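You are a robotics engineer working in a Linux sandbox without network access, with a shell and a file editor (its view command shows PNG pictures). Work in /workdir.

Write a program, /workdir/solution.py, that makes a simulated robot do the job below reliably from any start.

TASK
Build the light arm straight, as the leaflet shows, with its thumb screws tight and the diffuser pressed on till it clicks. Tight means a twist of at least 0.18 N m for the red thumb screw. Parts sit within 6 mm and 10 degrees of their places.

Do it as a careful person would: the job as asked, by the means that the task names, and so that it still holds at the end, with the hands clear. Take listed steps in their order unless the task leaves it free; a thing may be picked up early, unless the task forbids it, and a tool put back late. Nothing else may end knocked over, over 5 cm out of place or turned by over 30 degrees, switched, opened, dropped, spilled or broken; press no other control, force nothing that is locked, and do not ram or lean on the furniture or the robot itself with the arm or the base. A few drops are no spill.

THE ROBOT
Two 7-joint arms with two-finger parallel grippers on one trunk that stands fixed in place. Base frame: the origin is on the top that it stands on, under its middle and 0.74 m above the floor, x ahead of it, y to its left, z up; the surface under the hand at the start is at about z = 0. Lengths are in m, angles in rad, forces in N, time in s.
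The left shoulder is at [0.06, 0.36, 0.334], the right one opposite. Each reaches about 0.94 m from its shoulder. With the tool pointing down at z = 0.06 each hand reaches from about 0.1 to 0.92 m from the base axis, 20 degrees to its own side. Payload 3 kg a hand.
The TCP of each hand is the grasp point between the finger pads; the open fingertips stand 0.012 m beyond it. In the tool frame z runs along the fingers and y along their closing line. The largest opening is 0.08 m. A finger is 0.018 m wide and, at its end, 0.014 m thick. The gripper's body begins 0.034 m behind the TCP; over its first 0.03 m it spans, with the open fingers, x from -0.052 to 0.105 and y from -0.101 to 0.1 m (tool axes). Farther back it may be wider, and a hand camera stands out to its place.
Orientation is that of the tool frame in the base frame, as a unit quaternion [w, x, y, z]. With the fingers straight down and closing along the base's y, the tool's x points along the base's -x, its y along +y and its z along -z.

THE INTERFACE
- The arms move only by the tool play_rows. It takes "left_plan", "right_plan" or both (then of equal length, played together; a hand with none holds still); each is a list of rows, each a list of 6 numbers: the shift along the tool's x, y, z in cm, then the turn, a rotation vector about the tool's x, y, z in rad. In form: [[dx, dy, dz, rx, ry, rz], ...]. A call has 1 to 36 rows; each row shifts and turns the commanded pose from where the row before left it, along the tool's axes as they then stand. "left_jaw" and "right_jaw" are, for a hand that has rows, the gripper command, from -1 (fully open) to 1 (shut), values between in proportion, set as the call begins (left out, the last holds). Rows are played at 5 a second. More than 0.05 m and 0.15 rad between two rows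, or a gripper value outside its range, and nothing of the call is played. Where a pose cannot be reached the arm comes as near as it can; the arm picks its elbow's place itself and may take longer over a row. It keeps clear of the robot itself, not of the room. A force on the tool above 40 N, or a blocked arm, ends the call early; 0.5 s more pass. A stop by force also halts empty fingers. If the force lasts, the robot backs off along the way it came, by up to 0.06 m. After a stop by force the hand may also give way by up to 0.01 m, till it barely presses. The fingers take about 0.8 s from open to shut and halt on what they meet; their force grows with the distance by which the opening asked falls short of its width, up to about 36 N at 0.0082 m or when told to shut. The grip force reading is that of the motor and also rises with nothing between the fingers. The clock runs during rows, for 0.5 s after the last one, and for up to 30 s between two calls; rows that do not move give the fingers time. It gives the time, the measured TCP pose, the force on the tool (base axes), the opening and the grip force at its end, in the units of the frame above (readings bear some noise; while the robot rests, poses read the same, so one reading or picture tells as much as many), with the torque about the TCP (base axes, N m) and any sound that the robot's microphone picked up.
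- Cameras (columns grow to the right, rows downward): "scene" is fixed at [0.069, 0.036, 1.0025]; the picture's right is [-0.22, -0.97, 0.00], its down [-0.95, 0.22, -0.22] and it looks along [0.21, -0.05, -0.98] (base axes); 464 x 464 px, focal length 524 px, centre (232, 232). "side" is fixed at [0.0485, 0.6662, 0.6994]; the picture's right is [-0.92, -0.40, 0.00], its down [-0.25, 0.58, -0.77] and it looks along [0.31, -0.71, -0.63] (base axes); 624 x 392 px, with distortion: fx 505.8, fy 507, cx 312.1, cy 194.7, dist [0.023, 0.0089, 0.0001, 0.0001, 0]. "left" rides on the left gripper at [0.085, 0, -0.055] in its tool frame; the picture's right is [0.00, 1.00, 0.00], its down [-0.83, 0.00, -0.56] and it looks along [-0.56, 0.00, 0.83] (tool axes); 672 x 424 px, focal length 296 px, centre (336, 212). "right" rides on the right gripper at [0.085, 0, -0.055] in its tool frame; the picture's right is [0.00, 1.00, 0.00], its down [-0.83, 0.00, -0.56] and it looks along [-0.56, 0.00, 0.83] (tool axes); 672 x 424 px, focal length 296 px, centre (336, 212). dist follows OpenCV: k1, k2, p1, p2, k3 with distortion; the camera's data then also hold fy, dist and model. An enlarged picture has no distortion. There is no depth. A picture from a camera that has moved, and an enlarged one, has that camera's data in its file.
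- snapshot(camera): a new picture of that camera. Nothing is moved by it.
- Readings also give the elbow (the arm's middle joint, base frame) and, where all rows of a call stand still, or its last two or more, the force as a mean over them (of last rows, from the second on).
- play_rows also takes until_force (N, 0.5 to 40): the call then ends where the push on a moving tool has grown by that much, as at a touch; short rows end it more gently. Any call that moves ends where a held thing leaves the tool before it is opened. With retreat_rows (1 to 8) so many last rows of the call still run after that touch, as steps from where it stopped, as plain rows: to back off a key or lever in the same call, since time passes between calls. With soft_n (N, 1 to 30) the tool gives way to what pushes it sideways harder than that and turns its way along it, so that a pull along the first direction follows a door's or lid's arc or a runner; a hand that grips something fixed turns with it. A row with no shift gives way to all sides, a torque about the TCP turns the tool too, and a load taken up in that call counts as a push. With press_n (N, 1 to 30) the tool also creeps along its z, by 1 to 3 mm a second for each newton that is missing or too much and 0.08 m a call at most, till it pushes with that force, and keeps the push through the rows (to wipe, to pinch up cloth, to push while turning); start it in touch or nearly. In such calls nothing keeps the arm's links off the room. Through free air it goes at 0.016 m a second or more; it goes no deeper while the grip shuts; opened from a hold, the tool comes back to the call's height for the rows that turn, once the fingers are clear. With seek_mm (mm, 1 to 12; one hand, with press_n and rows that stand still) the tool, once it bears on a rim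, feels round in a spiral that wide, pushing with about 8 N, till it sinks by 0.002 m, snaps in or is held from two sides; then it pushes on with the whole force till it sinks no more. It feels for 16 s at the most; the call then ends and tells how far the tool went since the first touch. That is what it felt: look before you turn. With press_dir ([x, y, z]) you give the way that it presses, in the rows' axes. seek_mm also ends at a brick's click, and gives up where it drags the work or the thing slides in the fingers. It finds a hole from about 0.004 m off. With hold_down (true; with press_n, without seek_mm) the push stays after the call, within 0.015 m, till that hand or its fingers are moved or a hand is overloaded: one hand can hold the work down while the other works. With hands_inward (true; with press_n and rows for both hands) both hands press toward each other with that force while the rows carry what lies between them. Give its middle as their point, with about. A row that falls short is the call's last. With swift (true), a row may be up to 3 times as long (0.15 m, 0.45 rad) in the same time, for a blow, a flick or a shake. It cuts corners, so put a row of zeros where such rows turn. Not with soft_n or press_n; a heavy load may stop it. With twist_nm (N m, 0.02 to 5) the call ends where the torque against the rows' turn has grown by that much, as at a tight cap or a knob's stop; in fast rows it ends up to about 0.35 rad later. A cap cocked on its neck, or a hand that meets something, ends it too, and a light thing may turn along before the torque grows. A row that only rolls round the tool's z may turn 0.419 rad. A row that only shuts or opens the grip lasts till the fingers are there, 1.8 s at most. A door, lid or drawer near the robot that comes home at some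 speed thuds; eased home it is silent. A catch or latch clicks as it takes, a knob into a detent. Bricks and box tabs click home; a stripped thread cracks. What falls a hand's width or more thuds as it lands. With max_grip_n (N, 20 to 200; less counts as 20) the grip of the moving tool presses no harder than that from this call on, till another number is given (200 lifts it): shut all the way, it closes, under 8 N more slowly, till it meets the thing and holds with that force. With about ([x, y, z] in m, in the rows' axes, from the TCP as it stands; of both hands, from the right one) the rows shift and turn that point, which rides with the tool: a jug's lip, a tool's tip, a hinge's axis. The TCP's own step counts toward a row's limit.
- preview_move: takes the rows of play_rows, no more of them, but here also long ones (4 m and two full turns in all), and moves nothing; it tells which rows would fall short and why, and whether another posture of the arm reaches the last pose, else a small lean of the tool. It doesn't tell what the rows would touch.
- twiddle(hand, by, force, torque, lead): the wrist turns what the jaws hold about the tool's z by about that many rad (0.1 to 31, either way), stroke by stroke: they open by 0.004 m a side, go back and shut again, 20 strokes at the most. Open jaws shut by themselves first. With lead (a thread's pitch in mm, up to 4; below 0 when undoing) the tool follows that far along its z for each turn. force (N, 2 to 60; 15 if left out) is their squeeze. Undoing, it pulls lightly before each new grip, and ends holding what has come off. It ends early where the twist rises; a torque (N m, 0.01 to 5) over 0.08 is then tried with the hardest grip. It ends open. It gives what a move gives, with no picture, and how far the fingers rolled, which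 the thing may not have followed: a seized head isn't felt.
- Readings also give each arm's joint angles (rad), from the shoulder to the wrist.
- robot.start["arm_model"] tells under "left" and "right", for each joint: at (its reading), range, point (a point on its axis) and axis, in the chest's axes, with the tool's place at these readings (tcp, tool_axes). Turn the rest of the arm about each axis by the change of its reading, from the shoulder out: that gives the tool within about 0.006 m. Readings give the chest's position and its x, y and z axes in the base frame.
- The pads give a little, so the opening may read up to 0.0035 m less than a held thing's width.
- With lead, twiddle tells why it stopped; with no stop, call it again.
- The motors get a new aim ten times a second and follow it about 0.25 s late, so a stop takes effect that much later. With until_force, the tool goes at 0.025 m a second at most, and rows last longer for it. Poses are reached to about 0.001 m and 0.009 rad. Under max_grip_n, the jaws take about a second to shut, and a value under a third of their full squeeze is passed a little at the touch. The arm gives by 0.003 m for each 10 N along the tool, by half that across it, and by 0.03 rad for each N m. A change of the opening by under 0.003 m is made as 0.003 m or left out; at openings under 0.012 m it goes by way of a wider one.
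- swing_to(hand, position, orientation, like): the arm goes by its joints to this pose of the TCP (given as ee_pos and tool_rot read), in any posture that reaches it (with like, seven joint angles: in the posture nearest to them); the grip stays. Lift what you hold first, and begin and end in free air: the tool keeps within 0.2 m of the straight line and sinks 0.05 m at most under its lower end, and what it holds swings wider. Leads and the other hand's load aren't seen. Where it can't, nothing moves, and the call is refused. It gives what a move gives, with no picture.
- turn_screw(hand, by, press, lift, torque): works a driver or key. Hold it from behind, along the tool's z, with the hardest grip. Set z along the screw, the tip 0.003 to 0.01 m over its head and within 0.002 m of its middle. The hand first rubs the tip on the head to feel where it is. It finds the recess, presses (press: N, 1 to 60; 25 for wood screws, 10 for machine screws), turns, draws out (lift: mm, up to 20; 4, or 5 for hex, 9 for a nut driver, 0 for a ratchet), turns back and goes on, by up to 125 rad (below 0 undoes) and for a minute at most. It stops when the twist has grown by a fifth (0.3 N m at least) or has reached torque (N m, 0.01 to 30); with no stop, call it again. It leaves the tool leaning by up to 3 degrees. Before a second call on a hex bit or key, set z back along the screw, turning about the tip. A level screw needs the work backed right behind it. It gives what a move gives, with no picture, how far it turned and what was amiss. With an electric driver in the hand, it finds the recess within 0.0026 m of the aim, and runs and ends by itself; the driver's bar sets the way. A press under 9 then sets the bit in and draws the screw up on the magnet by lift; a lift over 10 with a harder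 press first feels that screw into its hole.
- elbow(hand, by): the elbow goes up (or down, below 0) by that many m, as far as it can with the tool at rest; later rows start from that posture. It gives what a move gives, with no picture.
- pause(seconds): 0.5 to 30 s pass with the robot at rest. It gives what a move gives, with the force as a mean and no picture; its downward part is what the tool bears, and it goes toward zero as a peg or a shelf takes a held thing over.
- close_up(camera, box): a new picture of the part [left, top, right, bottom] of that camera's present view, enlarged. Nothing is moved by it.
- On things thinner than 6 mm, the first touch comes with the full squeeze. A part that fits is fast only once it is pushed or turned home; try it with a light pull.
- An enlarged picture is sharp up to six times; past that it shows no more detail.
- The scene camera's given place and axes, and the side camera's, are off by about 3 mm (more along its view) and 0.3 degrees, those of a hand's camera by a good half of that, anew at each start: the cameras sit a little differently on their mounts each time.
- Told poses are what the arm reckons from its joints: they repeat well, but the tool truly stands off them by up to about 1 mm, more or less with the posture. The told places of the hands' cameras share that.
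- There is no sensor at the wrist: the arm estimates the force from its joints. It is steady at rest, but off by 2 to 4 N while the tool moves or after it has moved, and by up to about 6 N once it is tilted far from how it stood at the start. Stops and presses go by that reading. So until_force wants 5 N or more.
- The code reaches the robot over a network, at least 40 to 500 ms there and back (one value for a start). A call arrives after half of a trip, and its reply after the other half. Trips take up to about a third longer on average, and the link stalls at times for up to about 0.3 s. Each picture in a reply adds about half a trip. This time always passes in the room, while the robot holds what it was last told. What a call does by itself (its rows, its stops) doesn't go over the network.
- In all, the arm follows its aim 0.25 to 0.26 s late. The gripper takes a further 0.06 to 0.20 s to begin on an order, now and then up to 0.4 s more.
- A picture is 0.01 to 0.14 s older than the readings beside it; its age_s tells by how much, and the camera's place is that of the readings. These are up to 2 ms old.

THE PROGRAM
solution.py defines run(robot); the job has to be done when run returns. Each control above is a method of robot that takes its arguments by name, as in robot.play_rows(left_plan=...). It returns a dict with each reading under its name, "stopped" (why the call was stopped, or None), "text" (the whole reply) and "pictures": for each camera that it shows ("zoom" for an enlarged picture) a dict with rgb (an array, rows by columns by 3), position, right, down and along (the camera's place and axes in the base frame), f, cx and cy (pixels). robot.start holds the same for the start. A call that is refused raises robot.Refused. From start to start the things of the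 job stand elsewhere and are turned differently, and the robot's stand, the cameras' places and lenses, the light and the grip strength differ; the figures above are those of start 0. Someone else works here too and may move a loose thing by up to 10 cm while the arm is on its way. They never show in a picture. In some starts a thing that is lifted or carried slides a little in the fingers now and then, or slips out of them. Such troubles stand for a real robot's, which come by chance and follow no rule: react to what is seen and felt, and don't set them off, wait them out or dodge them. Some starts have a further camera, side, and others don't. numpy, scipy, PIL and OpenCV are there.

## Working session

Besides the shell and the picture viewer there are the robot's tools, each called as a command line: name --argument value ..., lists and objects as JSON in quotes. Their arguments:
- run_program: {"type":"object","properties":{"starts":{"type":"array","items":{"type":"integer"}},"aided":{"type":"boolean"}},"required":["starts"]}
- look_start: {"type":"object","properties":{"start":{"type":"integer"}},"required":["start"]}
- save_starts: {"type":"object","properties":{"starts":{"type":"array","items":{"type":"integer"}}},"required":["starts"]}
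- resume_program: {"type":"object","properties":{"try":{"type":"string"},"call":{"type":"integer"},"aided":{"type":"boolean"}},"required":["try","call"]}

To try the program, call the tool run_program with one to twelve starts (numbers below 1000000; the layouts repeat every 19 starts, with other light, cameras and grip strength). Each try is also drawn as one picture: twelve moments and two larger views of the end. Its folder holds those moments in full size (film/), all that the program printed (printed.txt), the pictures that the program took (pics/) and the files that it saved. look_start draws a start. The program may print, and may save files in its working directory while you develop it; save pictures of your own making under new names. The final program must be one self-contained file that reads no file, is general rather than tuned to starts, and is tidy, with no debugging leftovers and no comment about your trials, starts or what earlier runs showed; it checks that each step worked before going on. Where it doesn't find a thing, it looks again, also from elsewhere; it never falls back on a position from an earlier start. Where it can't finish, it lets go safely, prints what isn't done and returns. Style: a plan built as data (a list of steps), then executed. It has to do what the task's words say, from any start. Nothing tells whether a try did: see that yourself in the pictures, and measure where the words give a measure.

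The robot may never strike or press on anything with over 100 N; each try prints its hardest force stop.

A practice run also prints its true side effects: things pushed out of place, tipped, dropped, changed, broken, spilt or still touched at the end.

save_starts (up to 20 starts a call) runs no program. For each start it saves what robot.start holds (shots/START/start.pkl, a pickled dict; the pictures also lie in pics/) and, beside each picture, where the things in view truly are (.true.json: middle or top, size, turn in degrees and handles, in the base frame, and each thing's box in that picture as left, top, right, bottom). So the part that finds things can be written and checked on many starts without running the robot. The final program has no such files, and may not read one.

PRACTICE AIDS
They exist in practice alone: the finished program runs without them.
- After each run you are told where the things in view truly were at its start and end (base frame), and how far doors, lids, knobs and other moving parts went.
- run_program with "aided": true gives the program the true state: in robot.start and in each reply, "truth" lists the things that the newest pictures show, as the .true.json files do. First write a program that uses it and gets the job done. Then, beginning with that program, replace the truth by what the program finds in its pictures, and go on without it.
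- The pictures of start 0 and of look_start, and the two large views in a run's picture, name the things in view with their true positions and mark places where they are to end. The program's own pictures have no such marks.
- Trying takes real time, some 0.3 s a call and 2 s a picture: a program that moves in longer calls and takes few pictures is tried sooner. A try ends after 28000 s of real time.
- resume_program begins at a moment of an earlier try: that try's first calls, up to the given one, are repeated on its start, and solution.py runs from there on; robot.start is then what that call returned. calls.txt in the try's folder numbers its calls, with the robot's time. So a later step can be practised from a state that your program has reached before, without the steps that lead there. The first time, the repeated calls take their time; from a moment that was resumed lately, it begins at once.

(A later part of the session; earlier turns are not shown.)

```bash
cd /workdir; cat src/world.py src/eyes.py
```

```text
# ---------------------------------------------------------------- what is where
PARTS = {SCREW: 3, BLUE: 1, GOLD: 1, LAMP: 1, DIFFUSER: 1}
SURE = 0.6
MOUNTS = Kind("robot's mounts", {None: [block((-60, 95), (-55, 55), (0, 95))]
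                                 + [block((-95, 140), (s * 265, s * 455), (0, 25)) for s in (1, -1)]})
HOLDER_SEATS = [pose([x * MM, 68 * MM, 50.5 * MM]) for x in (99.5, 143.5, 187.5)]


class World:
    def __init__(self):
        self.board = self.holder = self.leaflet = None
        self.mounts = Thing(MOUNTS, np.eye(4))
        self.built, self.loose, self.wanted = [], [], dict(PARTS)

    def set_board(self, T):
        self.board, self.holder = Thing(BOARD, T), Thing(HOLDER, T)

    @property
    def room(self):
        """The far wall's x and the right wall's y."""
        return self.board.middle[:2] + [0.40, -0.62]

    def things(self, without=()):
        return [thing for thing in [self.holder] + self.built + self.loose if thing not in without]

    def missing(self, kind):
        return self.wanted[kind] - sum(thing.kind is kind for thing in self.loose)

    def mount(self, thing):
        self.loose.remove(thing)
        self.built.append(thing)
        self.wanted[thing.kind] -= 1

    def unmount(self):
        self.loose.append(self.built.pop())
        self.wanted[self.loose[-1].kind] += 1

    def weld(self):
        """From now on the last link and its tight screw count as one thing."""
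        link, screw = self.built[-2:]
        knob = [Solid(apply(inv(link.T) @ screw.T, piece.corners)) for piece in SCREW.layers["red"]]
        kind = Kind(link.kind.name, {"red": knob, **link.kind.layers}, plug=link.kind.plug, fork=link.kind.fork)
        self.built[-2:] = [Thing(kind, link.T)]

    def solids(self, without=()):
        return [pair for thing in self.things(without) + [self.leaflet, self.mounts] for pair in thing.solids]

    def inside_board(self, P):
        """How far within the board's edge these points are."""
        low, high = BOARD.corners.min(0), BOARD.corners.max(0)
        return -box_distance(apply(inv(self.board.T), P)[..., :2], low[:2], high[:2])

    def ground(self, P, margin=0.0):
        return np.where(self.inside_board(P) > -margin, BOARD_TOP, 0.0)

    def altitude(self, P):
        """How high a thing with these points floats above the ground. At the board's edge, either level will do."""
        return np.clip(0, *((P[:, 2] - self.ground(P, margin)).min() for margin in (2.5 * MM, -2.5 * MM)))

    def on_table(self, P):
        return (P[..., 0] > 0.02) & (P[..., 0] < self.room[0]) & (P[..., 1] > self.room[1]) & (P[..., 1] < 0.55)

    def maps(self, view, hiders):
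        """The evidence for loose things in a view."""
        ground = view.on_level(np.stack(np.mgrid[:view.shape[0], :view.shape[1]][::-1], -1), BOARD_TOP)
        grow = int(np.clip(2 * MM / view.pixel(view.on_level(view.centre, 0)), 1, 12))
        known = self.on_table(ground) & ~view.mask([pair for pair in hiders if pair[0] not in HOLDER.solids], grow)
        holder = view.mask(self.holder.solids, grow)
        maps = evidence(view, known & ~holder, self.inside_board(ground) > 0)
        maps["red"] += known * holder * np.clip(likeness("red", view.rgb) / 0.2, 0, 1)
        return maps

    def rested(self, view, kind, T, hiders):
        """Fits a thing once more, now with the knowledge that it lies on the ground."""
        up = max(kind.ups, key=lambda axis: axis @ T[2, :3])
        inside = self.inside_board(apply(T, kind.points))
        flat = kind is not SCREW and up @ T[2, :3] > 0.993 and not inside.min() < 2 * MM < inside.max() + 4 * MM
        middle = apply(T, kind.middle)
        prior = pose(middle, rot(np.cross(T[:3, :3] @ up, UP)) if flat else np.eye(3)) @ pose(-middle) @ T
        ray = middle - view.eye
        prior = moved(prior, -ray / ray[2] * self.altitude(apply(prior, kind.points)))
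        tilt = 0.004 if flat else 0.1
        return fit(view, kind, prior, hiders, 2 * MM, (5 * MM, 5 * MM, 1 * MM), (tilt, tilt, 0.2))

    def propped(self, P):
        """Whether a thing with these points lies off the ground, on the holder or on what has been built."""
        return any(thing.distance(P).min() < 2 * MM for thing in [self.holder] + self.built) and bool(self.altitude(P) > 4 * MM)

    def plausibility(self, kind, T):
        """Near 1 for a pose in which a thing rests on the ground or in the holder; the usual ways up come first."""
        P = apply(T, kind.points)
        if kind is SCREW and T[2, 2] > 0.9 and self.holder.distance(P).min() < -5 * MM:
            return 1 / (1 + ((T - self.holder.T @ HOLDER_SEATS[0])[2, 3] / (8 * MM)) ** 2)
        usual = 1.0 if (T[2, 2] > 0.8) != (kind is SCREW) else 0.92
        return usual * (0.85 if self.propped(P) else 1 / (1 + (self.altitude(P) / (8 * MM)) ** 2))

    def identify(self, view, maps, kind, uv, hiders, known=()):
        """The best pose for a thing of this kind near a pixel, and how well it agrees with the picture."""
        place = view.on_level(uv, BOARD_TOP + 10 * MM)
        place[2] = self.ground(place)
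        guesses = []
        for up in kind.ups:
            round_ = kind in (SCREW, DIFFUSER) and abs(up[2]) > 0.9
            tried = [match(view, maps, kind, kind.lying(up, yaw, place), kind.radius)
                     for yaw in np.arange(1 if round_ else 24) * np.pi / 12]
            best = int(np.argmax([total for total, _, _ in tried]))
            guesses += [tried[best]] + ([tried[best - 12]] if kind.fork else [])
        fits, most = [], max(total for total, _, _ in guesses)
        for T in [T for total, _, T in guesses if total > 0.6 * most] + list(known):
            T, share = best_fit(view, kind, [T], hiders, 5 * MM, (8 * MM, 8 * MM, 4 * MM), (0.2,) * 3)
            fits += [self.rested(view, kind, T, hiders)] + [(T, share)] * self.propped(apply(T, kind.points))
        for seat in HOLDER_SEATS if kind is SCREW else ():
            T = self.holder.T @ seat
            if np.linalg.norm(view.project(T[:3, 3]) - uv) * view.pixel(T[:3, 3]) < 0.025:
                fits.append(best_fit(view, kind, [T], hiders, 4 * MM, (2 * MM, 2 * MM, 1 * MM), (0.02, 0.02, 1)))
        sums = [match(view, maps, kind, T, 0) for T, _ in fits]
        most = max([1e-9] + [total for total, _, _ in sums])
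        rated = [((share + total / most) / 2 * np.clip(filled / 0.4, 0, 1) * np.clip(share / 0.4, 0, 1)
                  * self.plausibility(kind, T), T) for (T, share), (total, filled, _) in zip(fits, sums)]
        return max(rated, key=lambda pair: pair[0], default=(0.0, None))

    def search(self, view, hiders):
        """Adds those of the missing things that lie well within the view to the loose ones."""
        maps = self.maps(view, hiders)
        for kind in PARTS:
            passed = 0
            while self.missing(kind) and passed < 3 and len(candidates := spots(view, maps, kind, passed + 1)) > passed:
                score, T = self.identify(view, maps, kind, candidates[passed], hiders)
                if score < SURE or not view.shows(view.project(apply(T, kind.extremes)), 3).all():
                    passed += 1
                    continue
                self.loose.append(Thing(kind, T))
                hiders = hiders + self.loose[-1].solids
                covered = view.mask(self.loose[-1].solids, 2)
                for image in maps.values():
                    image[covered] = 0


# ---------------------------------------------------------------- looking
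HOVER = 0.115
FLAT = dict(shift=(0.02, 0.02, 0.1 * MM), tilt=(0.001, 0.001, 0.1))
TABLE_HALVES = [np.array([[x, side * y, 0] for x in (0.1, 0.58) for y in (-0.06, 0.42)]) for side in (1, -1)]
LOOKOUTS = [(hand, tool_down([x, side * y, 0.3], side * heading)) for x, y, heading in (
    (0.35, 0.12, 0), (0.3, 0.0, -1.6), (0.35, 0.36, 0), (0.3, 0.05, 3.1), (0.36, 0.3, 1.6))
    for hand, side in (("left", 1), ("right", -1))]


def slides(T, tool):
    """Poses that a thing may have slid to from T between the pads."""
    return [tool @ pose([x, 0, z]) @ turn(y=angle) @ inv(tool) @ T
            for x, z, angle in product((-6 * MM, 0, 6 * MM), (0, 5 * MM), (-0.3, 0, 0.3))]


class Eyes:
    """Finds and measures things with the cameras, allowing for how each one really sits on its mount."""

    def __init__(self, robot, arms, world):
        self.robot, self.arms, self.world = robot, arms, world
        self.lens, self.told, self.grey = {}, {}, {}
        self.error = {camera: np.eye(4) for camera in ("scene",) + HANDS}

    def carrier(self, camera):
        return np.eye(4) if camera == "scene" else self.arms.tool(camera)

    def expected(self, camera, carrier):
        """The geometry of the camera's whole view with its hand at that pose."""
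        return View(self.lens[camera], carrier @ self.error[camera] @ self.told[camera], self.grey[camera])

    def hiders(self, camera, *without):
        return self.world.solids(without) + self.arms.solids(camera)

    def view(self, camera, points=None, border=0.0):
        """A new picture, enlarged to show these points with a border round them."""
        self.arms.call("pause", seconds=0.5)
        if camera not in self.lens:
            picture = self.lens[camera] = self.robot.snapshot(camera=camera)["pictures"][camera]
            self.told[camera] = inv(self.carrier(camera)) @ camera_pose(picture)
            self.grey[camera] = np.full(3, np.median(picture["rgb"]))
        whole = self.expected(camera, self.carrier(camera))
        size = np.array(whole.shape[::-1])
        low, span = np.zeros(2), size
        if points is not None:
            uv = whole.project(points)
            extent = np.ptp(uv, axis=0) + 2 * border / abs(whole.pixel(points.mean(0)))
            span = size * np.clip((extent / size).max(), 1 / 6, 1)
            low = np.clip((uv.min(0) + uv.max(0) - span) / 2, 0, size - span)
        box = np.round([*low, *(low + span)]).astype(int).tolist()
        picture = self.robot.close_up(camera=camera, box=box)["pictures"]["zoom"]
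        told = self.told[camera]
        view = View(picture, camera_pose(picture) @ inv(told) @ self.error[camera] @ told, self.grey[camera])
        if self.world.leaflet:
            bare = view.mask(self.world.board.solids) & ~view.mask(self.hiders(camera), 5)
            if bare.mean() > 0.15:
                self.grey[camera] = np.median(picture["rgb"][bare], axis=0)
        return View(picture, view.camera, self.grey[camera])

    def calibrate(self, hand):
        """Learns from the pads of its open hand where a camera really sits."""
        self.arms.jaws(hand, 0.08)
        kind = pads(self.arms.opening(hand))
        for heading in (0, 0.8, -0.8):
            if heading and not self.arms.go(hand, [tool_down(PARKED[hand][:3, 3], heading)]):
                continue
            view = self.view(hand, apply(self.arms.tool(hand), kind.corners), 8 * MM)
            T = self.arms.tool(hand)
            for reach in (7 * MM, 3 * MM):
                T, share = fit(view, kind, T, (), reach, (3 * MM,) * 3, (0.001,) * 3)
            if share > 0.5:
                self.error[hand] = inv(T) @ self.arms.tool(hand) @ self.error[hand]
                return self.arms.park(hand)
        raise Trouble(f"the {hand} camera does not see its fingers")

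    def find_board(self):
        """Finds the board, which carries the grip and the screw holder, and the leaflet behind it."""
        for camera in ("scene", "scene") + HANDS:
            if camera != "scene":
                self.arms.use(camera)
                self.arms.go(camera, [tool_down([0.32, 0, 0.42], 0)])
            view = self.view(camera, np.vstack(TABLE_HALVES) if camera == "scene" else None)
            hiders = self.arms.solids(camera)
            plate = find_plate(view, (0.24, 0.54), (0.2, 0.5), np.radians(np.arange(-6, 7, 2)))
            T = moved(plate @ turn(z=-np.pi / 2) @ pose(-BOARD.middle * [1, 1, 0]), BOARD_TOP * UP)
            self.grey[camera] = np.median(view.picture["rgb"][view.mask(Thing(BOARD, T).solids)], axis=0)
            view = View(view.picture, view.camera, self.grey[camera])
            T, share = fit(view, BOARD, T, hiders, 8 * MM, **FLAT)
            foot = find_plate(view, (0.06, 0.42), plate[0, 3] + np.array([0.15, 0.3]), np.radians(np.arange(-12, 13, 2)))
            foot, foot_share = fit(view, LEAFLET, foot @ pose([-0.03, 0, 0]), hiders, 10 * MM, **FLAT)
            if share > 0.4 and foot_share > 0.15:
                self.world.set_board(T)
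                self.world.built, self.world.leaflet = [Thing(GRIP, T)], Thing(LEAFLET, foot)
                return camera
        raise Trouble("the board and the leaflet are not to be seen")

    def measure_grip(self, camera):
        """Measures the grip from close by, and makes the camera that found the board agree."""
        world, grip = self.world, self.world.built[0]
        for hand, heading in (("left", 0), ("left", -1.5), ("right", 0), ("right", 1.5)):
            self.arms.use(hand)
            if not self.arms.go(hand, [tool_down(grip.middle * [1, 1, 0] + [-0.02, 0, HOVER], heading)]):
                continue
            view = self.view(hand, grip.points, 15 * MM)
            T = grip.T
            for reach in (12 * MM, 6 * MM, 2 * MM):
                T, share = fit(view, GRIP, T, self.hiders(hand, grip), reach, (0.02, 0.02, 0.5 * MM), (0.002, 0.002, 0.1))
            if share > 0.5:
                level = pose([*T[:2, 3], BOARD_TOP]) @ turn(z=yaw_of(T))
                change = level @ inv(grip.T)
                if camera == "scene":
                    self.error[camera] = change @ self.error[camera]
                grip.T, world.leaflet.T = T, change @ world.leaflet.T
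                return world.set_board(level)
        raise Trouble("the hand grip is not in its cradle")

    def survey(self):
        """Brings the loose things up to date, from above and, for any that are missing, with the hands' cameras."""
        world = self.world
        for hand in HANDS:
            self.arms.park(hand)
        held = [thing for thing in world.loose if thing in self.arms.held.values()]
        known, world.loose = [thing for thing in world.loose if thing not in held], list(held)
        for half in TABLE_HALVES:
            world.search(self.view("scene", half), self.hiders("scene"))
        for old in known[:]:
            for i, new in enumerate(world.loose):
                if new.kind is old.kind and new not in held and old.distance(new.points).max() < 7 * MM:
                    world.loose[i] = old if old.inspected else new
                    known.remove(old)
                    break
        for old in known:
            if world.missing(old.kind):
                world.loose.append(old)
        for hand, tool in LOOKOUTS:
            if any(world.missing(kind) for kind in PARTS) and not self.arms.held[hand]:
                self.arms.use(hand)
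                if self.arms.go(hand, [tool]):
                    world.search(self.view(hand), self.hiders(hand))

    def recognise(self, hand, thing):
        """Finds out anew how a loose thing lies, if the hand's camera sees it near where it was."""
        view = self.view(hand, thing.points, 15 * MM)
        hiders = self.hiders(hand, thing)
        maps = self.world.maps(view, hiders)
        score, T = self.world.identify(view, maps, thing.kind, view.project(thing.middle), hiders, [thing.T])
        if score >= SURE:
            thing.T, thing.inspected = T, True
        return score >= SURE

    def vantages(self, thing):
        """Hands and tool poses for a look at a thing, best first: unhidden, in an easy posture, from a telling side."""
        options, points = [], thing.points[::9]
        others = self.world.solids([thing])
        length = thing.T[:3, 2 if thing.kind is SCREW else 0] * (thing.kind is not DIFFUSER)
        slant = 0.8 if thing.kind is SCREW else 0
        for heading in np.arange(12) * np.pi / 6:
            way = np.array([np.cos(heading), np.sin(heading), 0])
            for ahead, cost in ((0.04, 0), (0, 0.3), (-0.04, 1)):
                tool = tool_down(thing.middle * [1, 1, 0] - ahead * way + (HOVER + 0.005) * UP, heading)
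                view = self.expected("left", tool)
                cost += 6 * hidden(view, points, in_the_way(view, thing.kind, thing.T, others), 2 * MM).mean()
                cost += 2 * (abs(way @ length) - slant) ** 2 + self.arms.whim()
                options += [(cost + found[1], hand, tool) for hand in HANDS
                            if not self.arms.held[hand] and (found := self.arms.postures(hand, [tool], alone=True))]
        return [option[1:] for option in sorted(options, key=lambda option: option[0])]

    def inspect(self, thing):
        """Measures a loose thing and its near neighbours from close by."""
        tried = []
        for hand, tool in self.vantages(thing):
            if len(tried) == 2:
                break
            if any(gap(tool, other)[1] < 0.8 for other in tried):
                continue
            self.arms.use(hand)
            if not self.arms.go(hand, [tool]):
                continue
            if self.recognise(hand, thing):
                whole = self.expected(hand, tool)
                for other in self.world.loose:
                    if (not other.inspected and thing.distance(other.points).min() < 0.04
                            and whole.shows(whole.project(other.points)).all()):
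                        self.recognise(hand, other)
                return
            tried.append(tool)
        self.world.loose.remove(thing)
        raise Trouble(f"the {thing.kind.name} is no longer where it was")

    def refit(self, hand, thing, reach=3 * MM, tilt=(0.004, 0.004, 0.03)):
        """Measures a thing whose pose is nearly known. False if it is not there."""
        view = self.view(hand, thing.points, 2 * reach)
        terms = self.hiders(hand, thing), reach, (reach, reach, reach / 3), tilt
        T, share = best_fit(view, thing.kind, [thing.T], *terms)
        if share < 0.78:
            beside = [moved(thing.T, reach * np.array([np.cos(a), np.sin(a), 0])) for a in np.arange(6) * np.pi / 3]
            T, share = max((T, share + 0.05), best_fit(view, thing.kind, beside, *terms), key=lambda pair: pair[1])
        if share > 0.45:
            thing.T = T
            self.arms.note_hold(thing)
        return share > 0.45

    def see_held(self, hand):
        """Measures how a thing sits in the hand. False if it can't be made out."""
        thing, tool = self.arms.held[hand], self.arms.tool(hand)
        view = self.view(hand, thing.points, 10 * MM)
        spindle = thing.kind is SCREW and abs(thing.T[:3, 2] @ tool[:3, 1]) < 0.7
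        axes = frame((0, 0, 0), thing.T[:3, 2], np.cross(tool[:3, 1], thing.T[:3, 2])) if spindle else tool
        terms = self.arms.solids(hand), 4 * MM, (4 * MM, MM, 4 * MM), (0.02, 0.2, 0.3 if spindle else 0.02), axes[:3, :3]
        T, share = best_fit(view, thing.kind, [thing.T], *terms)
        if share < 0.65:
            T, share = max((T, share + 0.1), best_fit(view, thing.kind, slides(thing.T, tool), *terms), key=lambda pair: pair[1])
        if share > 0.4:
            thing.T = T
            self.arms.note_hold(thing)
        return share > 0.4

    def see_offered(self, hand, thing):
        """Measures where the thing that the other hand holds is, as this hand reckons it. False if it isn't there."""
        view = self.view(hand, thing.points, 8 * MM)
        terms = self.arms.solids(hand), 5 * MM, (2 * MM,) * 3, (0.02, 0.02, 0.3 if thing.kind is SCREW else 0.02)
        T, share = best_fit(view, thing.kind, [thing.T], *terms, thing.T[:3, :3])
        if share < 0.65:
            T, share = best_fit(view, thing.kind, slides(thing.T, self.arms.tool(OTHER[hand])), *terms, thing.T[:3, :3])
        if share > 0.4:
            thing.T = T
            self.arms.note_hold(thing)
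        return share > 0.4
```

```bash
cd /workdir; cat src/vision.py src/shapes.py
```

```text
# ---------------------------------------------------------------- seeing
def likeness(colour, rgb):
    """How much these white-balanced pixels look like the colour: above 0 where they do."""
    r, g, b = np.moveaxis(np.log(rgb + 0.07), -1, 0)
    if colour == "red":
        return np.minimum(r - g, r - b) - 0.5
    if colour == "gold":
        return np.minimum(g - b - 0.45, r - g + 0.1)
    if colour == "blue":
        return b - r - 0.65
    if colour == "grey":
        return 2 * (r - b + 0.13)
    return (r + g + b) / (3 if colour == "white" else -3)


def camera_pose(picture):
    return frame(picture["position"], picture["along"], picture["right"])


class View:
    """A picture, with the pose of its camera and the colour that grey has in it."""

    def __init__(self, picture, camera, grey):
        self.picture, self.grey, self.shape = picture, grey, picture["rgb"].shape[:2]
        self.camera, self.eye = camera, camera[:3, 3]
        self.f, self.centre = picture["f"], np.array([picture["cx"], picture["cy"]]) - 0.5

    @cached_property
    def rgb(self):
        return cv2.GaussianBlur(self.picture["rgb"].astype(np.float32), (0, 0), 0.6) / np.float32(self.grey)

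    def local(self, P):
        return (P - self.eye) @ self.camera[:3, :3]

    def project(self, P):
        d = self.local(P)
        return self.centre + self.f * d[..., :2] / np.maximum(d[..., 2:], 0.004)

    def pixel(self, P):
        """The size of a pixel at P."""
        return self.local(P)[..., 2] / self.f

    def shows(self, uv, border=0):
        return ((uv >= border) & (uv <= np.array(self.shape[::-1]) - 1 - border)).all(-1)

    def on_level(self, uv, z):
        """The points at height z that these pixels show."""
        d = (np.asarray(uv, float) - self.centre) / self.f
        ray = np.concatenate([d, np.ones_like(d[..., :1])], -1) @ self.camera[:3, :3].T
        return self.eye + ray * ((z - self.eye[2]) / np.minimum(ray[..., 2:], -1e-3))

    def sample(self, image, uv):
        return cv2.remap(image, uv.astype(np.float32), None, cv2.INTER_LINEAR, borderMode=cv2.BORDER_REPLICATE)

    def in_front(self, P):
        """What is left of a convex piece with these corners when it is cut off just before the lens."""
        depth = self.local(P)[:, 2] - 0.015
        a, b = depth > 0, depth <= 0
        cuts = P[a, None] + (depth[a, None] / (depth[a, None] - depth[b]))[..., None] * (P[b] - P[a, None])
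        return np.vstack([P[a], cuts.reshape(-1, 3)])

    def mask(self, solids, grow=0):
        mask = np.zeros(self.shape, np.uint8)
        for piece, T in solids:
            if len(P := self.in_front(apply(T, piece.corners))):
                fill(mask, self.project(P))
        return cv2.dilate(mask, np.ones((2 * grow + 1,) * 2, np.uint8)).astype(bool)


def fill(mask, uv, value=1):
    corners = cv2.convexHull(np.clip(uv, -2e5, 2e5).astype(np.float32))
    cv2.fillConvexPoly(mask, np.round(corners * 16).astype(np.int32), value, shift=4)


def outline(view, pieces, T, spacing):
    """Points along the outline that these pieces have in the view, and its outward normals there."""
    mask, points, normals = np.zeros(view.shape, np.uint8), [], []
    for piece in pieces:
        P = apply(T, piece.corners)
        uv = view.project(P)
        fill(mask, uv)
        ring = cv2.convexHull(uv.astype(np.float32), returnPoints=False)[:, 0]
        after = np.roll(ring, -1)
        edge = uv[after] - uv[ring]
        length = np.linalg.norm(edge, axis=1) + 1e-9
        run = np.cumsum(length)
        steps = np.arange(spacing / 2, run[-1], spacing)
        i = np.searchsorted(run, steps)
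        points.append(P[after[i]] + (P[ring[i]] - P[after[i]]) * ((run[i] - steps) / length[i])[:, None])
        normals.append(edge[i, ::-1] * [1, -1] / length[i, None])
    P, normal = np.vstack(points), np.vstack(normals)
    outside = view.project(P) + 1.8 * normal
    keep = view.shows(outside, 5)
    u, v = np.round(outside[keep]).astype(int).T
    keep[keep] = mask[v, u] == 0
    return P[keep], normal[keep]


def hidden(view, P, solids, margin):
    """Which of the points lie behind, or within a margin of being behind, one of the (piece, pose) pairs."""
    result = np.zeros(len(P), bool)
    for piece, T in solids:
        back = inv(T)
        result |= piece.hides(apply(back, view.eye), apply(back, P), margin)
    return result


def edge_offsets(view, colour, uv, normal, reach):
    """How far out along each normal the colour ends, in pixels, and how clear that edge is."""
    s = np.arange(-reach - 4, reach + 5)
    line = uv[:, None] + s[:, None] * normal[:, None]
    beside = normal[:, None, ::-1] * [1.2, -1.2]
    rgb = sum(view.sample(view.rgb, line + k * beside) for k in (-1, 0, 1)) / 3
    like = likeness(colour, rgb)
    if colour == "white":
        step = np.log(rgb[:, 2:-6] + 0.07) - np.log(rgb[:, 6:-2] + 0.07)
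        strength = np.minimum(np.maximum(step.max(-1), -0.6 * step.min(-1)), 0.25) / 0.25
    elif colour == "dark":
        strength = np.minimum(like[:, 2:-6] - like[:, 6:-2], 0.7) / 0.7 * (like[:, 2:-6] > 0.2)
    elif colour == "grey":
        like = np.clip(like, -0.3, 0.3)
        strength = (like[:, 2:-6] - like[:, 6:-2]) / 0.6
    else:
        behind = np.maximum(np.median(like[:, -4:], axis=1), likeness(colour, np.ones(3)))
        like = np.clip(like - behind[:, None], 0.05, 0.4)
        strength = (like[:, 2:-6] - like[:, 6:-2]) / 0.35
    best = np.argmax(strength * (1 - 0.5 * (s[4:-4] / (reach + 1)) ** 2), axis=1)
    rows, near = np.arange(len(uv))[:, None], best[:, None] + np.arange(1, 6)
    change = ((rgb[:, 2:] - rgb[:, :-2]) ** 2).sum(-1)[rows, near] ** 2 + 1e-12
    return (change * s[near + 1]).sum(1) / change.sum(1), strength[rows[:, 0], best]


def outline_errors(view, kind, T, hiders, reach):
    """The visible outline of a thing at T, and how far from it the picture has its edges."""
    pixel = view.pixel(apply(T, kind.middle))
    spacing = max(2.0, kind.radius / pixel / 40)
    found, beneath = [], [(piece, T) for piece in kind.layers.get(None, ())]
    for colour, pieces in kind.layers.items():
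        if colour is not None:
            P, normal = outline(view, pieces, T, spacing)
            seen = ~(hidden(view, P, hiders, 0.7 * MM + pixel) | hidden(view, P, beneath, -0.2 * MM))
            P, normal = P[seen], normal[seen]
            if len(P):
                found.append((P, normal, *edge_offsets(view, colour, view.project(P), normal, reach)))
            beneath += [(piece, T) for piece in pieces]
    return [np.concatenate(column) for column in zip(*found)]


def in_the_way(view, kind, T, solids):
    """Those of the (piece, pose) pairs that could hide some of a thing near T."""
    middle = apply(T, kind.middle)
    return [(piece, at) for piece, at in solids if piece.hides(
        apply(inv(at), view.eye), apply(inv(at), middle[None]), kind.radius + 8 * MM)[0]]


def fit(view, kind, guess, hiders, reach, shift, tilt, axes=np.eye(3)):
    """The pose near the guess whose outline lies on the picture's edges, and the share of it that does.

    Shift and tilt tell how far from the guess it is expected along and about the axes.
    """
    hiders = in_the_way(view, kind, guess, hiders)
    T, blur, pixel = guess, 0.0, view.pixel(apply(guess, kind.middle))
    if pixel <= 0:
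        return guess, 0.0
    basis = block_diag(axes, axes, 1)
    trust = basis / np.array([*shift, *tilt, 0.4 * pixel]) ** 2 @ basis.T
    for share in (1, 1, 0.7, 0.5, 0.35, 0.25, 0.15, 0.1, 0, 0):
        pixels = max(3, int(share * reach / pixel))
        errors = outline_errors(view, kind, T, hiders, pixels)
        if not errors or len(errors[0]) < 20:
            return guess, 0.0
        P, normal, offset, strength = errors
        d, middle = view.local(P), apply(T, kind.middle)
        way = np.column_stack([normal, -(normal * d[:, :2]).sum(1) / d[:, 2]]) @ view.camera[:3, :3].T
        J = np.column_stack([way, np.cross(P - middle, way), np.ones(len(P))])
        error = offset * view.pixel(P) - blur
        off = np.array([*(middle - apply(guess, kind.middle)), *rotvec(T[:3, :3] @ guess[:3, :3].T), blur])
        step, scale = np.zeros(7), pixels * pixel / 3
        for _ in range(3):
            weight = np.clip(strength, 0, 0.6) / (1 + ((error - J @ step) / scale) ** 2) ** 2
            weight *= 60 / len(P) / (0.5 * scale + 0.03 * MM) ** 2
            step = np.linalg.solve(J.T @ (weight[:, None] * J) + trust, J.T @ (weight * error) - trust @ off)
        T = pose(middle + step[:3], rot(step[3:6])) @ pose(-middle) @ T
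        blur += step[6]
    agreement = (strength > 0.15) * np.exp(-((error - J @ step) / (0.15 * MM + 0.8 * pixel)) ** 2)
    lamp_prongs = (kind is LAMP) & (apply(inv(T), P)[:, 0] < -25 * MM)
    return T, np.average(agreement, weights=1 + 2 * lamp_prongs)


def best_fit(view, kind, guesses, *terms):
    """The best of the fits from several guesses. The round things are also tried with their lobes or prongs turned."""
    spins = {SCREW: (0, 0.26, -0.26), LAMP: (0, 0.17, -0.17, 0.36, -0.36)}.get(kind, (0,))
    fits = [(*fit(view, kind, T @ turn(z=spin), *terms), spin) for T in guesses for spin in spins]
    return max(fits, key=lambda found: found[1] - 0.05 * (kind is LAMP and found[2] != 0))[:2]


def find_plate(view, size, xs, yaws):
    """The pose of a grey rectangle on the blue table whose middle has its x in this range."""
    cell, best = 2 * MM, (-np.inf, None)
    grid = np.stack(np.meshgrid(np.arange(-0.1, 0.9, cell), np.arange(-0.6, 0.6, cell), [0], indexing="ij"), -1)[:, :, 0]
    for yaw in yaws:
        P = apply(turn(z=yaw), grid)
        uv = view.project(P)
        top = view.sample(likeness("grey", view.rgb), uv)
        top = np.clip(top - np.median(top[100:300, 150:450]), -0.4, 0.4) * view.shows(uv)
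        inner, edge, outer = (cv2.boxFilter(top, -1, tuple(int(side / cell) + grow for side in size[::-1]),
                                            normalize=False) for grow in (-10, 0, 10))
        contrast = np.where((P[..., 0] > xs[0]) & (P[..., 0] < xs[1]), 2 * edge - inner - outer, -np.inf)
        if contrast.max() > best[0]:
            best = contrast.max(), pose(P.reshape(-1, 3)[contrast.argmax()]) @ turn(z=yaw)
    return best[1]


def relative_light(view, known, on_board):
    """The logarithm of each pixel's brightness over that of the ground around it."""
    light = np.log(view.rgb.mean(-1) + 0.07)
    for ground in (known & on_board, known & ~on_board):
        if ground.any():
            light[ground] -= np.median(light[ground])
    light[~known] = 0
    scale = min(1.0, 4 * MM ** -1 * view.pixel(view.on_level(view.centre, 0)) / 16)
    small = cv2.resize(light, None, fx=scale, fy=scale, interpolation=cv2.INTER_AREA)
    around = cv2.medianBlur(np.clip(small * 128 + 128, 0, 255).astype(np.uint8), 27)
    return light - cv2.resize(around / np.float32(128) - 1, light.shape[::-1])


def evidence(view, known, on_board):
    """For each colour, a picture that runs from -1 (surely not) over 0 (can't tell) to 1 (surely so)."""
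    maps = {colour: likeness(colour, view.rgb) / 0.2 for colour in ("red", "gold", "blue")}
    plain = -np.max(list(maps.values()), axis=0)
    light = relative_light(view, known, on_board)
    maps["dark"] = np.minimum((-light - 0.45) / 0.2, plain)
    maps["white"] = np.minimum((light - 0.06) / 0.08, likeness("grey", view.rgb) / 0.2 + 0.5)
    return {colour: (np.clip(image, -1, 1) * known).astype(np.float32) for colour, image in maps.items()}


def stencils(view, kind, T, origin, scale, size):
    """Where each colour of a thing at T shows, in a square patch of the view."""
    patch, beneath = np.zeros((size, size), np.uint8), []
    for number, (colour, pieces) in enumerate(kind.layers.items(), 1):
        for piece in pieces if colour else ():
            P = apply(T, piece.corners)
            if not hidden(view, P.mean(0)[None], beneath, -0.2 * MM)[0]:
                fill(patch, (view.project(P) - origin) * scale, number)
        beneath += [(piece, T) for piece in pieces]
    return {colour: np.float32(patch == number) for number, colour in enumerate(kind.layers, 1) if colour}


def match(view, maps, kind, T, slack):
    """Slides a thing at T on its level to where the evidence for it is greatest: that sum, its share, the pose."""
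    middle = apply(T, kind.middle)
    scale = min(1.0, view.pixel(middle) / MM)
    half, extra = (int(length / view.pixel(middle) * scale) + 2 for length in (1.2 * kind.radius, slack))
    uv = view.project(middle)
    warp = np.column_stack([np.eye(2) * scale, half + extra - uv * scale])
    total = area = 0
    for colour, stencil in stencils(view, kind, T, uv - half / scale, scale, 2 * half + 1).items():
        patch = cv2.warpAffine(maps[colour], warp, (2 * (half + extra) + 1,) * 2)
        total, area = total + cv2.matchTemplate(patch, stencil, cv2.TM_CCORR), area + stencil.sum()
    row, column = np.unravel_index(total.argmax(), total.shape)
    there = view.on_level(uv + (np.array([column, row]) - extra) / scale, middle[2])
    return total.max() * (view.pixel(middle) / scale) ** 2, total.max() / max(area, 1), moved(T, there - middle)


def spots(view, maps, kind, most):
    """Pixels round which there is much of a kind's colours, the likeliest first."""
    image = np.max([maps[colour] for colour in kind.layers if colour], axis=0).clip(0, 1)
    width = kind.radius / view.pixel(view.on_level(view.centre, 0))
    image = cv2.blur(image, (int(width) | 1,) * 2)
    found = []
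    while len(found) < most and image.max() > 0.12:
        found.append(np.array(np.unravel_index(image.argmax(), image.shape)[::-1]))
        cv2.circle(image, found[-1].tolist(), int(1.2 * width), 0, -1)
    return found


# ---------------------------------------------------------------- shapes (given in mm)
MM = 0.001
COMPASS = unit(np.mgrid[-1:2, -1:2, -1:2].reshape(3, -1).T)


class Solid:
    """A convex piece of something."""

    def __init__(self, corners):
        self.corners = np.asarray(corners, float)

    @cached_property
    def hull(self):
        return ConvexHull(self.corners)

    @cached_property
    def planes(self):
        return np.unique(self.hull.equations.round(6), axis=0)

    def distance(self, P):
        return (P @ self.planes[:, :3].T + self.planes[:, 3]).max(-1)

    def hides(self, eye, P, margin=0.0):
        """Whether the piece, grown by the margin, lies between the eye and each of the points."""
        height = self.planes[:, :3] @ eye + self.planes[:, 3] - margin
        slope = (P - eye) @ self.planes[:, :3].T
        t = -height / np.where(np.abs(slope) < 1e-12, 1e-12, slope)
        enter = np.where(slope < 0, t, 0).max(1)
        return enter < np.minimum(np.where(slope >= 0, t, 1).min(1), 0.998)


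def skin(solids, step):
    """Points about a step apart all over the surface of these pieces."""
    points = []
    for solid in solids:
        for triangle in solid.corners[solid.hull.simplices]:
            n = int(np.linalg.norm(triangle - triangle[[1, 2, 0]], axis=1).max() / step * 2) + 1
            a, b = np.triu_indices(n + 1)
            points.append(np.column_stack([a, b - a, n - b]) / n @ triangle)
    points = np.vstack(points)
    points = points[np.argsort(-np.linalg.norm(points - points.mean(0), axis=1))]
    return points[np.unique(np.round(points / step), axis=0, return_index=True)[1]]


def lathe(profile, x=0.0, y=0.0, sides=32):
    """A round piece from (radius, height) pairs."""
    a = np.arange(sides) * 2 * np.pi / sides
    return Solid([[(x + r * np.cos(t)) * MM, (y + r * np.sin(t)) * MM, z * MM] for r, z in profile for t in a])


def disc(r, z0, z1, bevel, x=0.0, y=0.0, sides=32):
    return lathe([(r - bevel, z0), (r, z0 + bevel), (r, z1 - bevel), (r - bevel, z1)], x, y, sides)


def block(xs, ys, zs, radius=0.0):
    """A box with rounded edges."""
    ways = unit([[0, 0, 1], [0, 1, 0], [1, 0, 0], [0, 1, 1], [1, 0, 1], [1, 1, 0], [1, 1, 1]])
    corners = [np.array([sorted(xs)[i], sorted(ys)[j], sorted(zs)[k]])
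               + (2 * np.array([i, j, k]) - 1) * radius * (way - 1)
               for i in (0, 1) for j in (0, 1) for k in (0, 1) for way in ways]
    return Solid(np.unique(corners, axis=0) * MM)


def prongs(x, toward, levels):
    """Round hinge prongs at x, whose necks run 9.5 mm toward the part's body."""
    return [piece for z0, z1 in levels for piece in (
        disc(8, z0, z1, 0.8, x), block((x + 3 * toward, x + 9.5 * toward), (-6.6, 6.6), (z0, z1), 0.4))]


def knob_quarter(way):
    """Two opposite lobes of a thumb screw's knob."""
    return Solid([np.array([s * r * np.cos(a), s * r * np.sin(a), z]) * MM
                  for s in (1, -1) for a in way + np.linspace(-1, 1, 7) * np.pi / 8
                  for bevel, z in ((0.45, 0), (0, -0.45), (0, -10.9), (0.45, -11.35))
                  for r in [12.3 + 0.65 * np.cos(8 * a) - bevel]])


PLUG_LEVELS = ((7.4, 10.3), (14.1, 17.5))
FORK_LEVELS = ((0, 7.0), (10.7, 13.9))


class Kind:
    """A sort of thing: its pieces by colour, the axes that can point up when it lies, and its hinge holes."""

    def __init__(self, name, layers, ups=(UP,), plug=None, fork=None):
        self.name, self.layers, self.ups, self.plug, self.fork = name, layers, unit(ups), plug, fork
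        self.solids = [piece for pieces in layers.values() for piece in pieces]
        self.corners = np.vstack([piece.corners for piece in self.solids])
        self.middle = (self.corners.min(0) + self.corners.max(0)) / 2
        self.radius = np.linalg.norm(self.corners - self.middle, axis=1).max()

    @cached_property
    def points(self):
        return skin(self.solids, 2.5 * MM)

    @cached_property
    def extremes(self):
        return self.corners[np.unique((self.corners @ COMPASS.T).argmax(0))]

    def lying(self, up, yaw, place):
        """Its pose with that axis up and its middle over a place on the ground."""
        T = turn(z=yaw) @ inv(frame([0, 0, 0], up, [0, 1, 0] if abs(up[0]) > 0.5 else [1, 0, 0]))
        middle = apply(T, self.middle)
        return moved(T, place - np.array([middle[0], middle[1], (self.corners @ up).min()]))


@dataclass(eq=False)
class Thing:
    kind: Kind
    T: np.ndarray
    inspected: bool = False

    @property
    def middle(self):
        return apply(self.T, self.kind.middle)

    @property
    def points(self):
        return apply(self.T, self.kind.points)

    @property
    def solids(self):
        return [(piece, self.T) for piece in self.kind.solids]

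    def distance(self, P):
        P = apply(inv(self.T), P)
        return np.min([piece.distance(P) for piece in self.kind.solids], axis=0)

    def hole(self, x):
        """The pose of the upper mouth of the joint at its plug or fork."""
        return self.T @ pose([x, 0, JOINT_HEIGHT])


def arm_kind(name, colour, half):
    pieces = [block((9 - half, half - 9), (-7.7, 7.7), (0, 17.5), 1.0)]
    pieces += prongs(-half, 1, PLUG_LEVELS) + prongs(half, -1, FORK_LEVELS)
    return Kind(name, {colour: pieces}, (UP, (0, 1, 0), (0, -1, 0), -UP), -half * MM, half * MM)


# Arms: origin under the middle, x toward the fork with the nut. Lamp: under its middle, x away from its prongs.
# Grip: under its hinge hole, x along the finished light arm. Screw: on top of its knob, z up when it stands.
BLUE = arm_kind("long blue arm", "blue", 40)
GOLD = arm_kind("short gold arm", "gold", 26)
LAMP = Kind("video lamp", {
    "dark": [lathe([(21.8, 0), (23, 1.2), (23, 14)]), lathe([(20, 14), (20, 18.8), (18.8, 20)]),
             block((-28, -20), (-7.7, 7.7), (0, 14), 0.5), block((-31, -25.5), (-7.7, 7.7), (0, 17.5), 1.0)]
    + prongs(-40, 1, PLUG_LEVELS),
    "white": [lathe([(17.5, 19.9), (17.5, 20.1)])]}, (UP, -UP), plug=-40 * MM)
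SCREW = Kind("red thumb screw", {
    "red": [knob_quarter(k * np.pi / 4) for k in range(4)] + [lathe([(4.3, -11.3), (5, -25), (5, -28)], sides=24)],
    None: [lathe([(2.5, -28), (2.5, -43), (1.3, -45)], sides=12)]}, ((1, 0, 0), (0.95, 0, 0.31), -UP, UP))
DIFFUSER = Kind("white diffuser", {
    "white": [lathe([(24, 0), (24, 10.3), (22.6, 12.3), (21, 13.8), (14, 15.5), (0.1, 16.3)], sides=48)]}, (UP, -UP))
CRADLE = [piece for s in (1, -1) for piece in (
    block((-27, -8), (16.5 * s, 22.7 * s), (0, 7), 0.6), block((-8.5, -3.1), (6.7 * s, 22.7 * s), (0, 7), 0.6),
    block((-114, -96.6), (16.5 * s, 22.7 * s), (0, 7), 0.6), block((-120.5, -113.5), (6.7 * s, 22.7 * s), (0, 7), 0.6))]
GRIP = Kind("hand grip", {"dark": [block((-113, -9), (-16, 16), (0, 21.4), 4.0)] + prongs(0, -1, FORK_LEVELS) + CRADLE},
            fork=0.0)
HOLDER = Kind("screw holder", {"white": [block((81.5, 205.5), (50, 86), (0, 22))]})
BOARD = Kind("board", {"grey": [block((-206.5, 333.5), (-140, 100), (-8, 0))]})
BOARD_TOP = 8 * MM
# The leaflet: origin at the middle of its lower edge, x away from the robot.
LEAFLET = Kind("leaflet", {"grey": [Solid([[x * MM, y * MM, z * MM] for y in (-210, 210)
                                           for x, z in ((0, 2), (3, 0), (139, 265), (142, 263))])]})
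KNOB, SCREW_LENGTH, JOINT_HEIGHT = 12 * MM, 45 * MM, 17.5 * MM

HAND_BODY = [Solid([[x * MM, y * s * MM, z * MM] for s in (1, -1) for x, y, z in (
                (-15, 100, -34), (15, 100, -34), (-20, 103, -42), (20, 103, -42), (-22, 102, -108), (22, 102, -108))]),
             block((-52, -20), (-20, 20), (-86, -45)), lathe([(46, -94), (46, -160)], sides=12),
             Solid(block((-14, 14), (-15, 15), (-28, 1)).corners @ rot([0, -0.597, 0]).T + [0.085, 0, -0.055]),
             block((20, 85), (-7, 7), (-104, -66))]


def finger(s):
    """Pad and shank of one finger, with the pad's face at y = 0."""
    pad = [(x * t, y, z) for t in (1, -1) for y in (0, 14.2) for x, z in ((8.8, -6.6), (8.8, 8.5), (6, 12))]
    shank = [(x * t, y, z) for t in (1, -1) for x, y, z in (
        (8.8, 7, -6), (8.8, 16, -6), (10.5, 26, -22), (10.5, 26, -34), (10.5, 10, -34), (10.5, 10, -22))]
    return [Solid(np.array(corners) * [MM, s * MM, MM]) for corners in (pad, shank)]


FINGERS = {s: finger(s) for s in (1, -1)}
FINGER_POINTS = {s: skin(FINGERS[s], 3 * MM) for s in (1, -1)}
BODY_POINTS = skin(HAND_BODY, 8 * MM)


def pads(opening):
    """The hand's two dark pads, behind what hides them and their uneven inner faces."""
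    covers, dark = [], []
    for s in (1, -1):
        y = opening / MM / 2
        covers += [block((-11, 11), (s * (y - 2), s * (y + 2)), (-8, 13)), block((-10, 10), (s * (y + 7.5), s * (y + 16)), (-14, -6))]
        dark.append(Solid([[x * MM, s * (y + side) * MM, z * MM] for side in (0, 9.5)
                           for x, z in ((8.8, -5.45), (8.8, 9.67), (6, 11.7), (-8.8, 9.5), (-8.8, -5.45))]))
    return Kind("pads", {None: covers, "dark": dark})


def hand_solids(T, opening):
    """The hand as (piece, pose) pairs, fingers first."""
    return ([(piece, T @ pose([0, s * opening / 2, 0])) for s in (1, -1) for piece in FINGERS[s]]
            + [(piece, T) for piece in HAND_BODY])


def hand_points(T, opening):
    return apply(T, np.vstack([FINGER_POINTS[s] + [0, s * opening / 2, 0] for s in (1, -1)] + [BODY_POINTS]))


def hand_distance(T, opening, P):
    """How near the hand at T comes to these points (0.03 m at most)."""
    P = apply(inv(T), P)
    P = P[(np.abs(P - [0.025, 0, -0.07]) < [0.11, 0.135, 0.115]).all(1)]
    if not len(P):
        return 0.03
    return min(0.03, *(piece.distance(P - at[:3, 3]).min() for piece, at in hand_solids(np.eye(4), opening)))


# Balls that cover the arm: link (8 is the tool), radius, first and last centre, number.
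BALL_ROWS = (
    (0, 78, (-75, 0, 50), (0, 0, 60), 2), (0, 62, (0, 0, 130), (0, 0, 130), 1),
    (1, 60, (0, 0, -150), (0, -45, -70), 2), (1, 58, (0, -72, 0), (0, 0, 0), 2),
    (2, 58, (0, 0, 72), (0, 0, 72), 1), (2, 60, (0, -70, 45), (0, -190, 0), 3),
    (3, 60, (0, 0, -80), (82, 55, 0), 3), (4, 58, (0, 0, 55), (-82, 85, 0), 3),
    (5, 60, (0, 0, -225), (0, 35, -180), 2), (5, 42, (0, 70, -135), (0, 85, -50), 3),
    (5, 52, (0, 76, 0), (0, 76, 0), 1), (6, 54, (0, 0, 5), (44, 0, 0), 2),
    (6, 50, (88, 45, 0), (88, -25, 0), 3), (7, 50, (0, 0, 80), (0, 0, 80), 1),
    (7, 30, (42, 42, 83), (58, 58, 85), 2),
    (8, 30, (0, -80, -58), (0, 80, -58), 5), (8, 30, (0, -80, -88), (0, 80, -88), 5),
    (8, 28, (-35, 0, -65), (-35, 0, -65), 1), (8, 24, (92, 0, -66), (55, 0, -85), 2),
    (8, 22, (0, -45, -22), (0, 45, -22), 4), (8, 16, (0, -42, 0), (0, 42, 0), 5))
BALL_LINK = np.array([row[0] for row in BALL_ROWS for _ in range(row[4])])
BALL_RADIUS = np.array([row[1] for row in BALL_ROWS for _ in range(row[4])]) * MM
BALL_CENTRE = np.vstack([np.linspace(*row[2:]) for row in BALL_ROWS]) * MM


def balls(frames):
    own = frames[:, BALL_LINK]
    return np.einsum("nbij,bj->nbi", own[..., :3, :3], BALL_CENTRE) + own[..., :3, 3]


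def box_distance(P, low, high):
    out = np.maximum(np.asarray(low) - P, P - high)
    return np.linalg.norm(np.maximum(out, 0), axis=-1) + np.minimum(out.max(-1), 0)


BALLS = {radius: Solid(radius * 1.1 * COMPASS) for radius in BALL_RADIUS}


def link_solids(hand, q):
    """The arm without its hand as (piece, pose) pairs."""
    return [(BALLS[radius], pose(centre)) for link, radius, centre
            in zip(BALL_LINK, BALL_RADIUS, balls(link_frames(hand, q))[0]) if link < 8]
```

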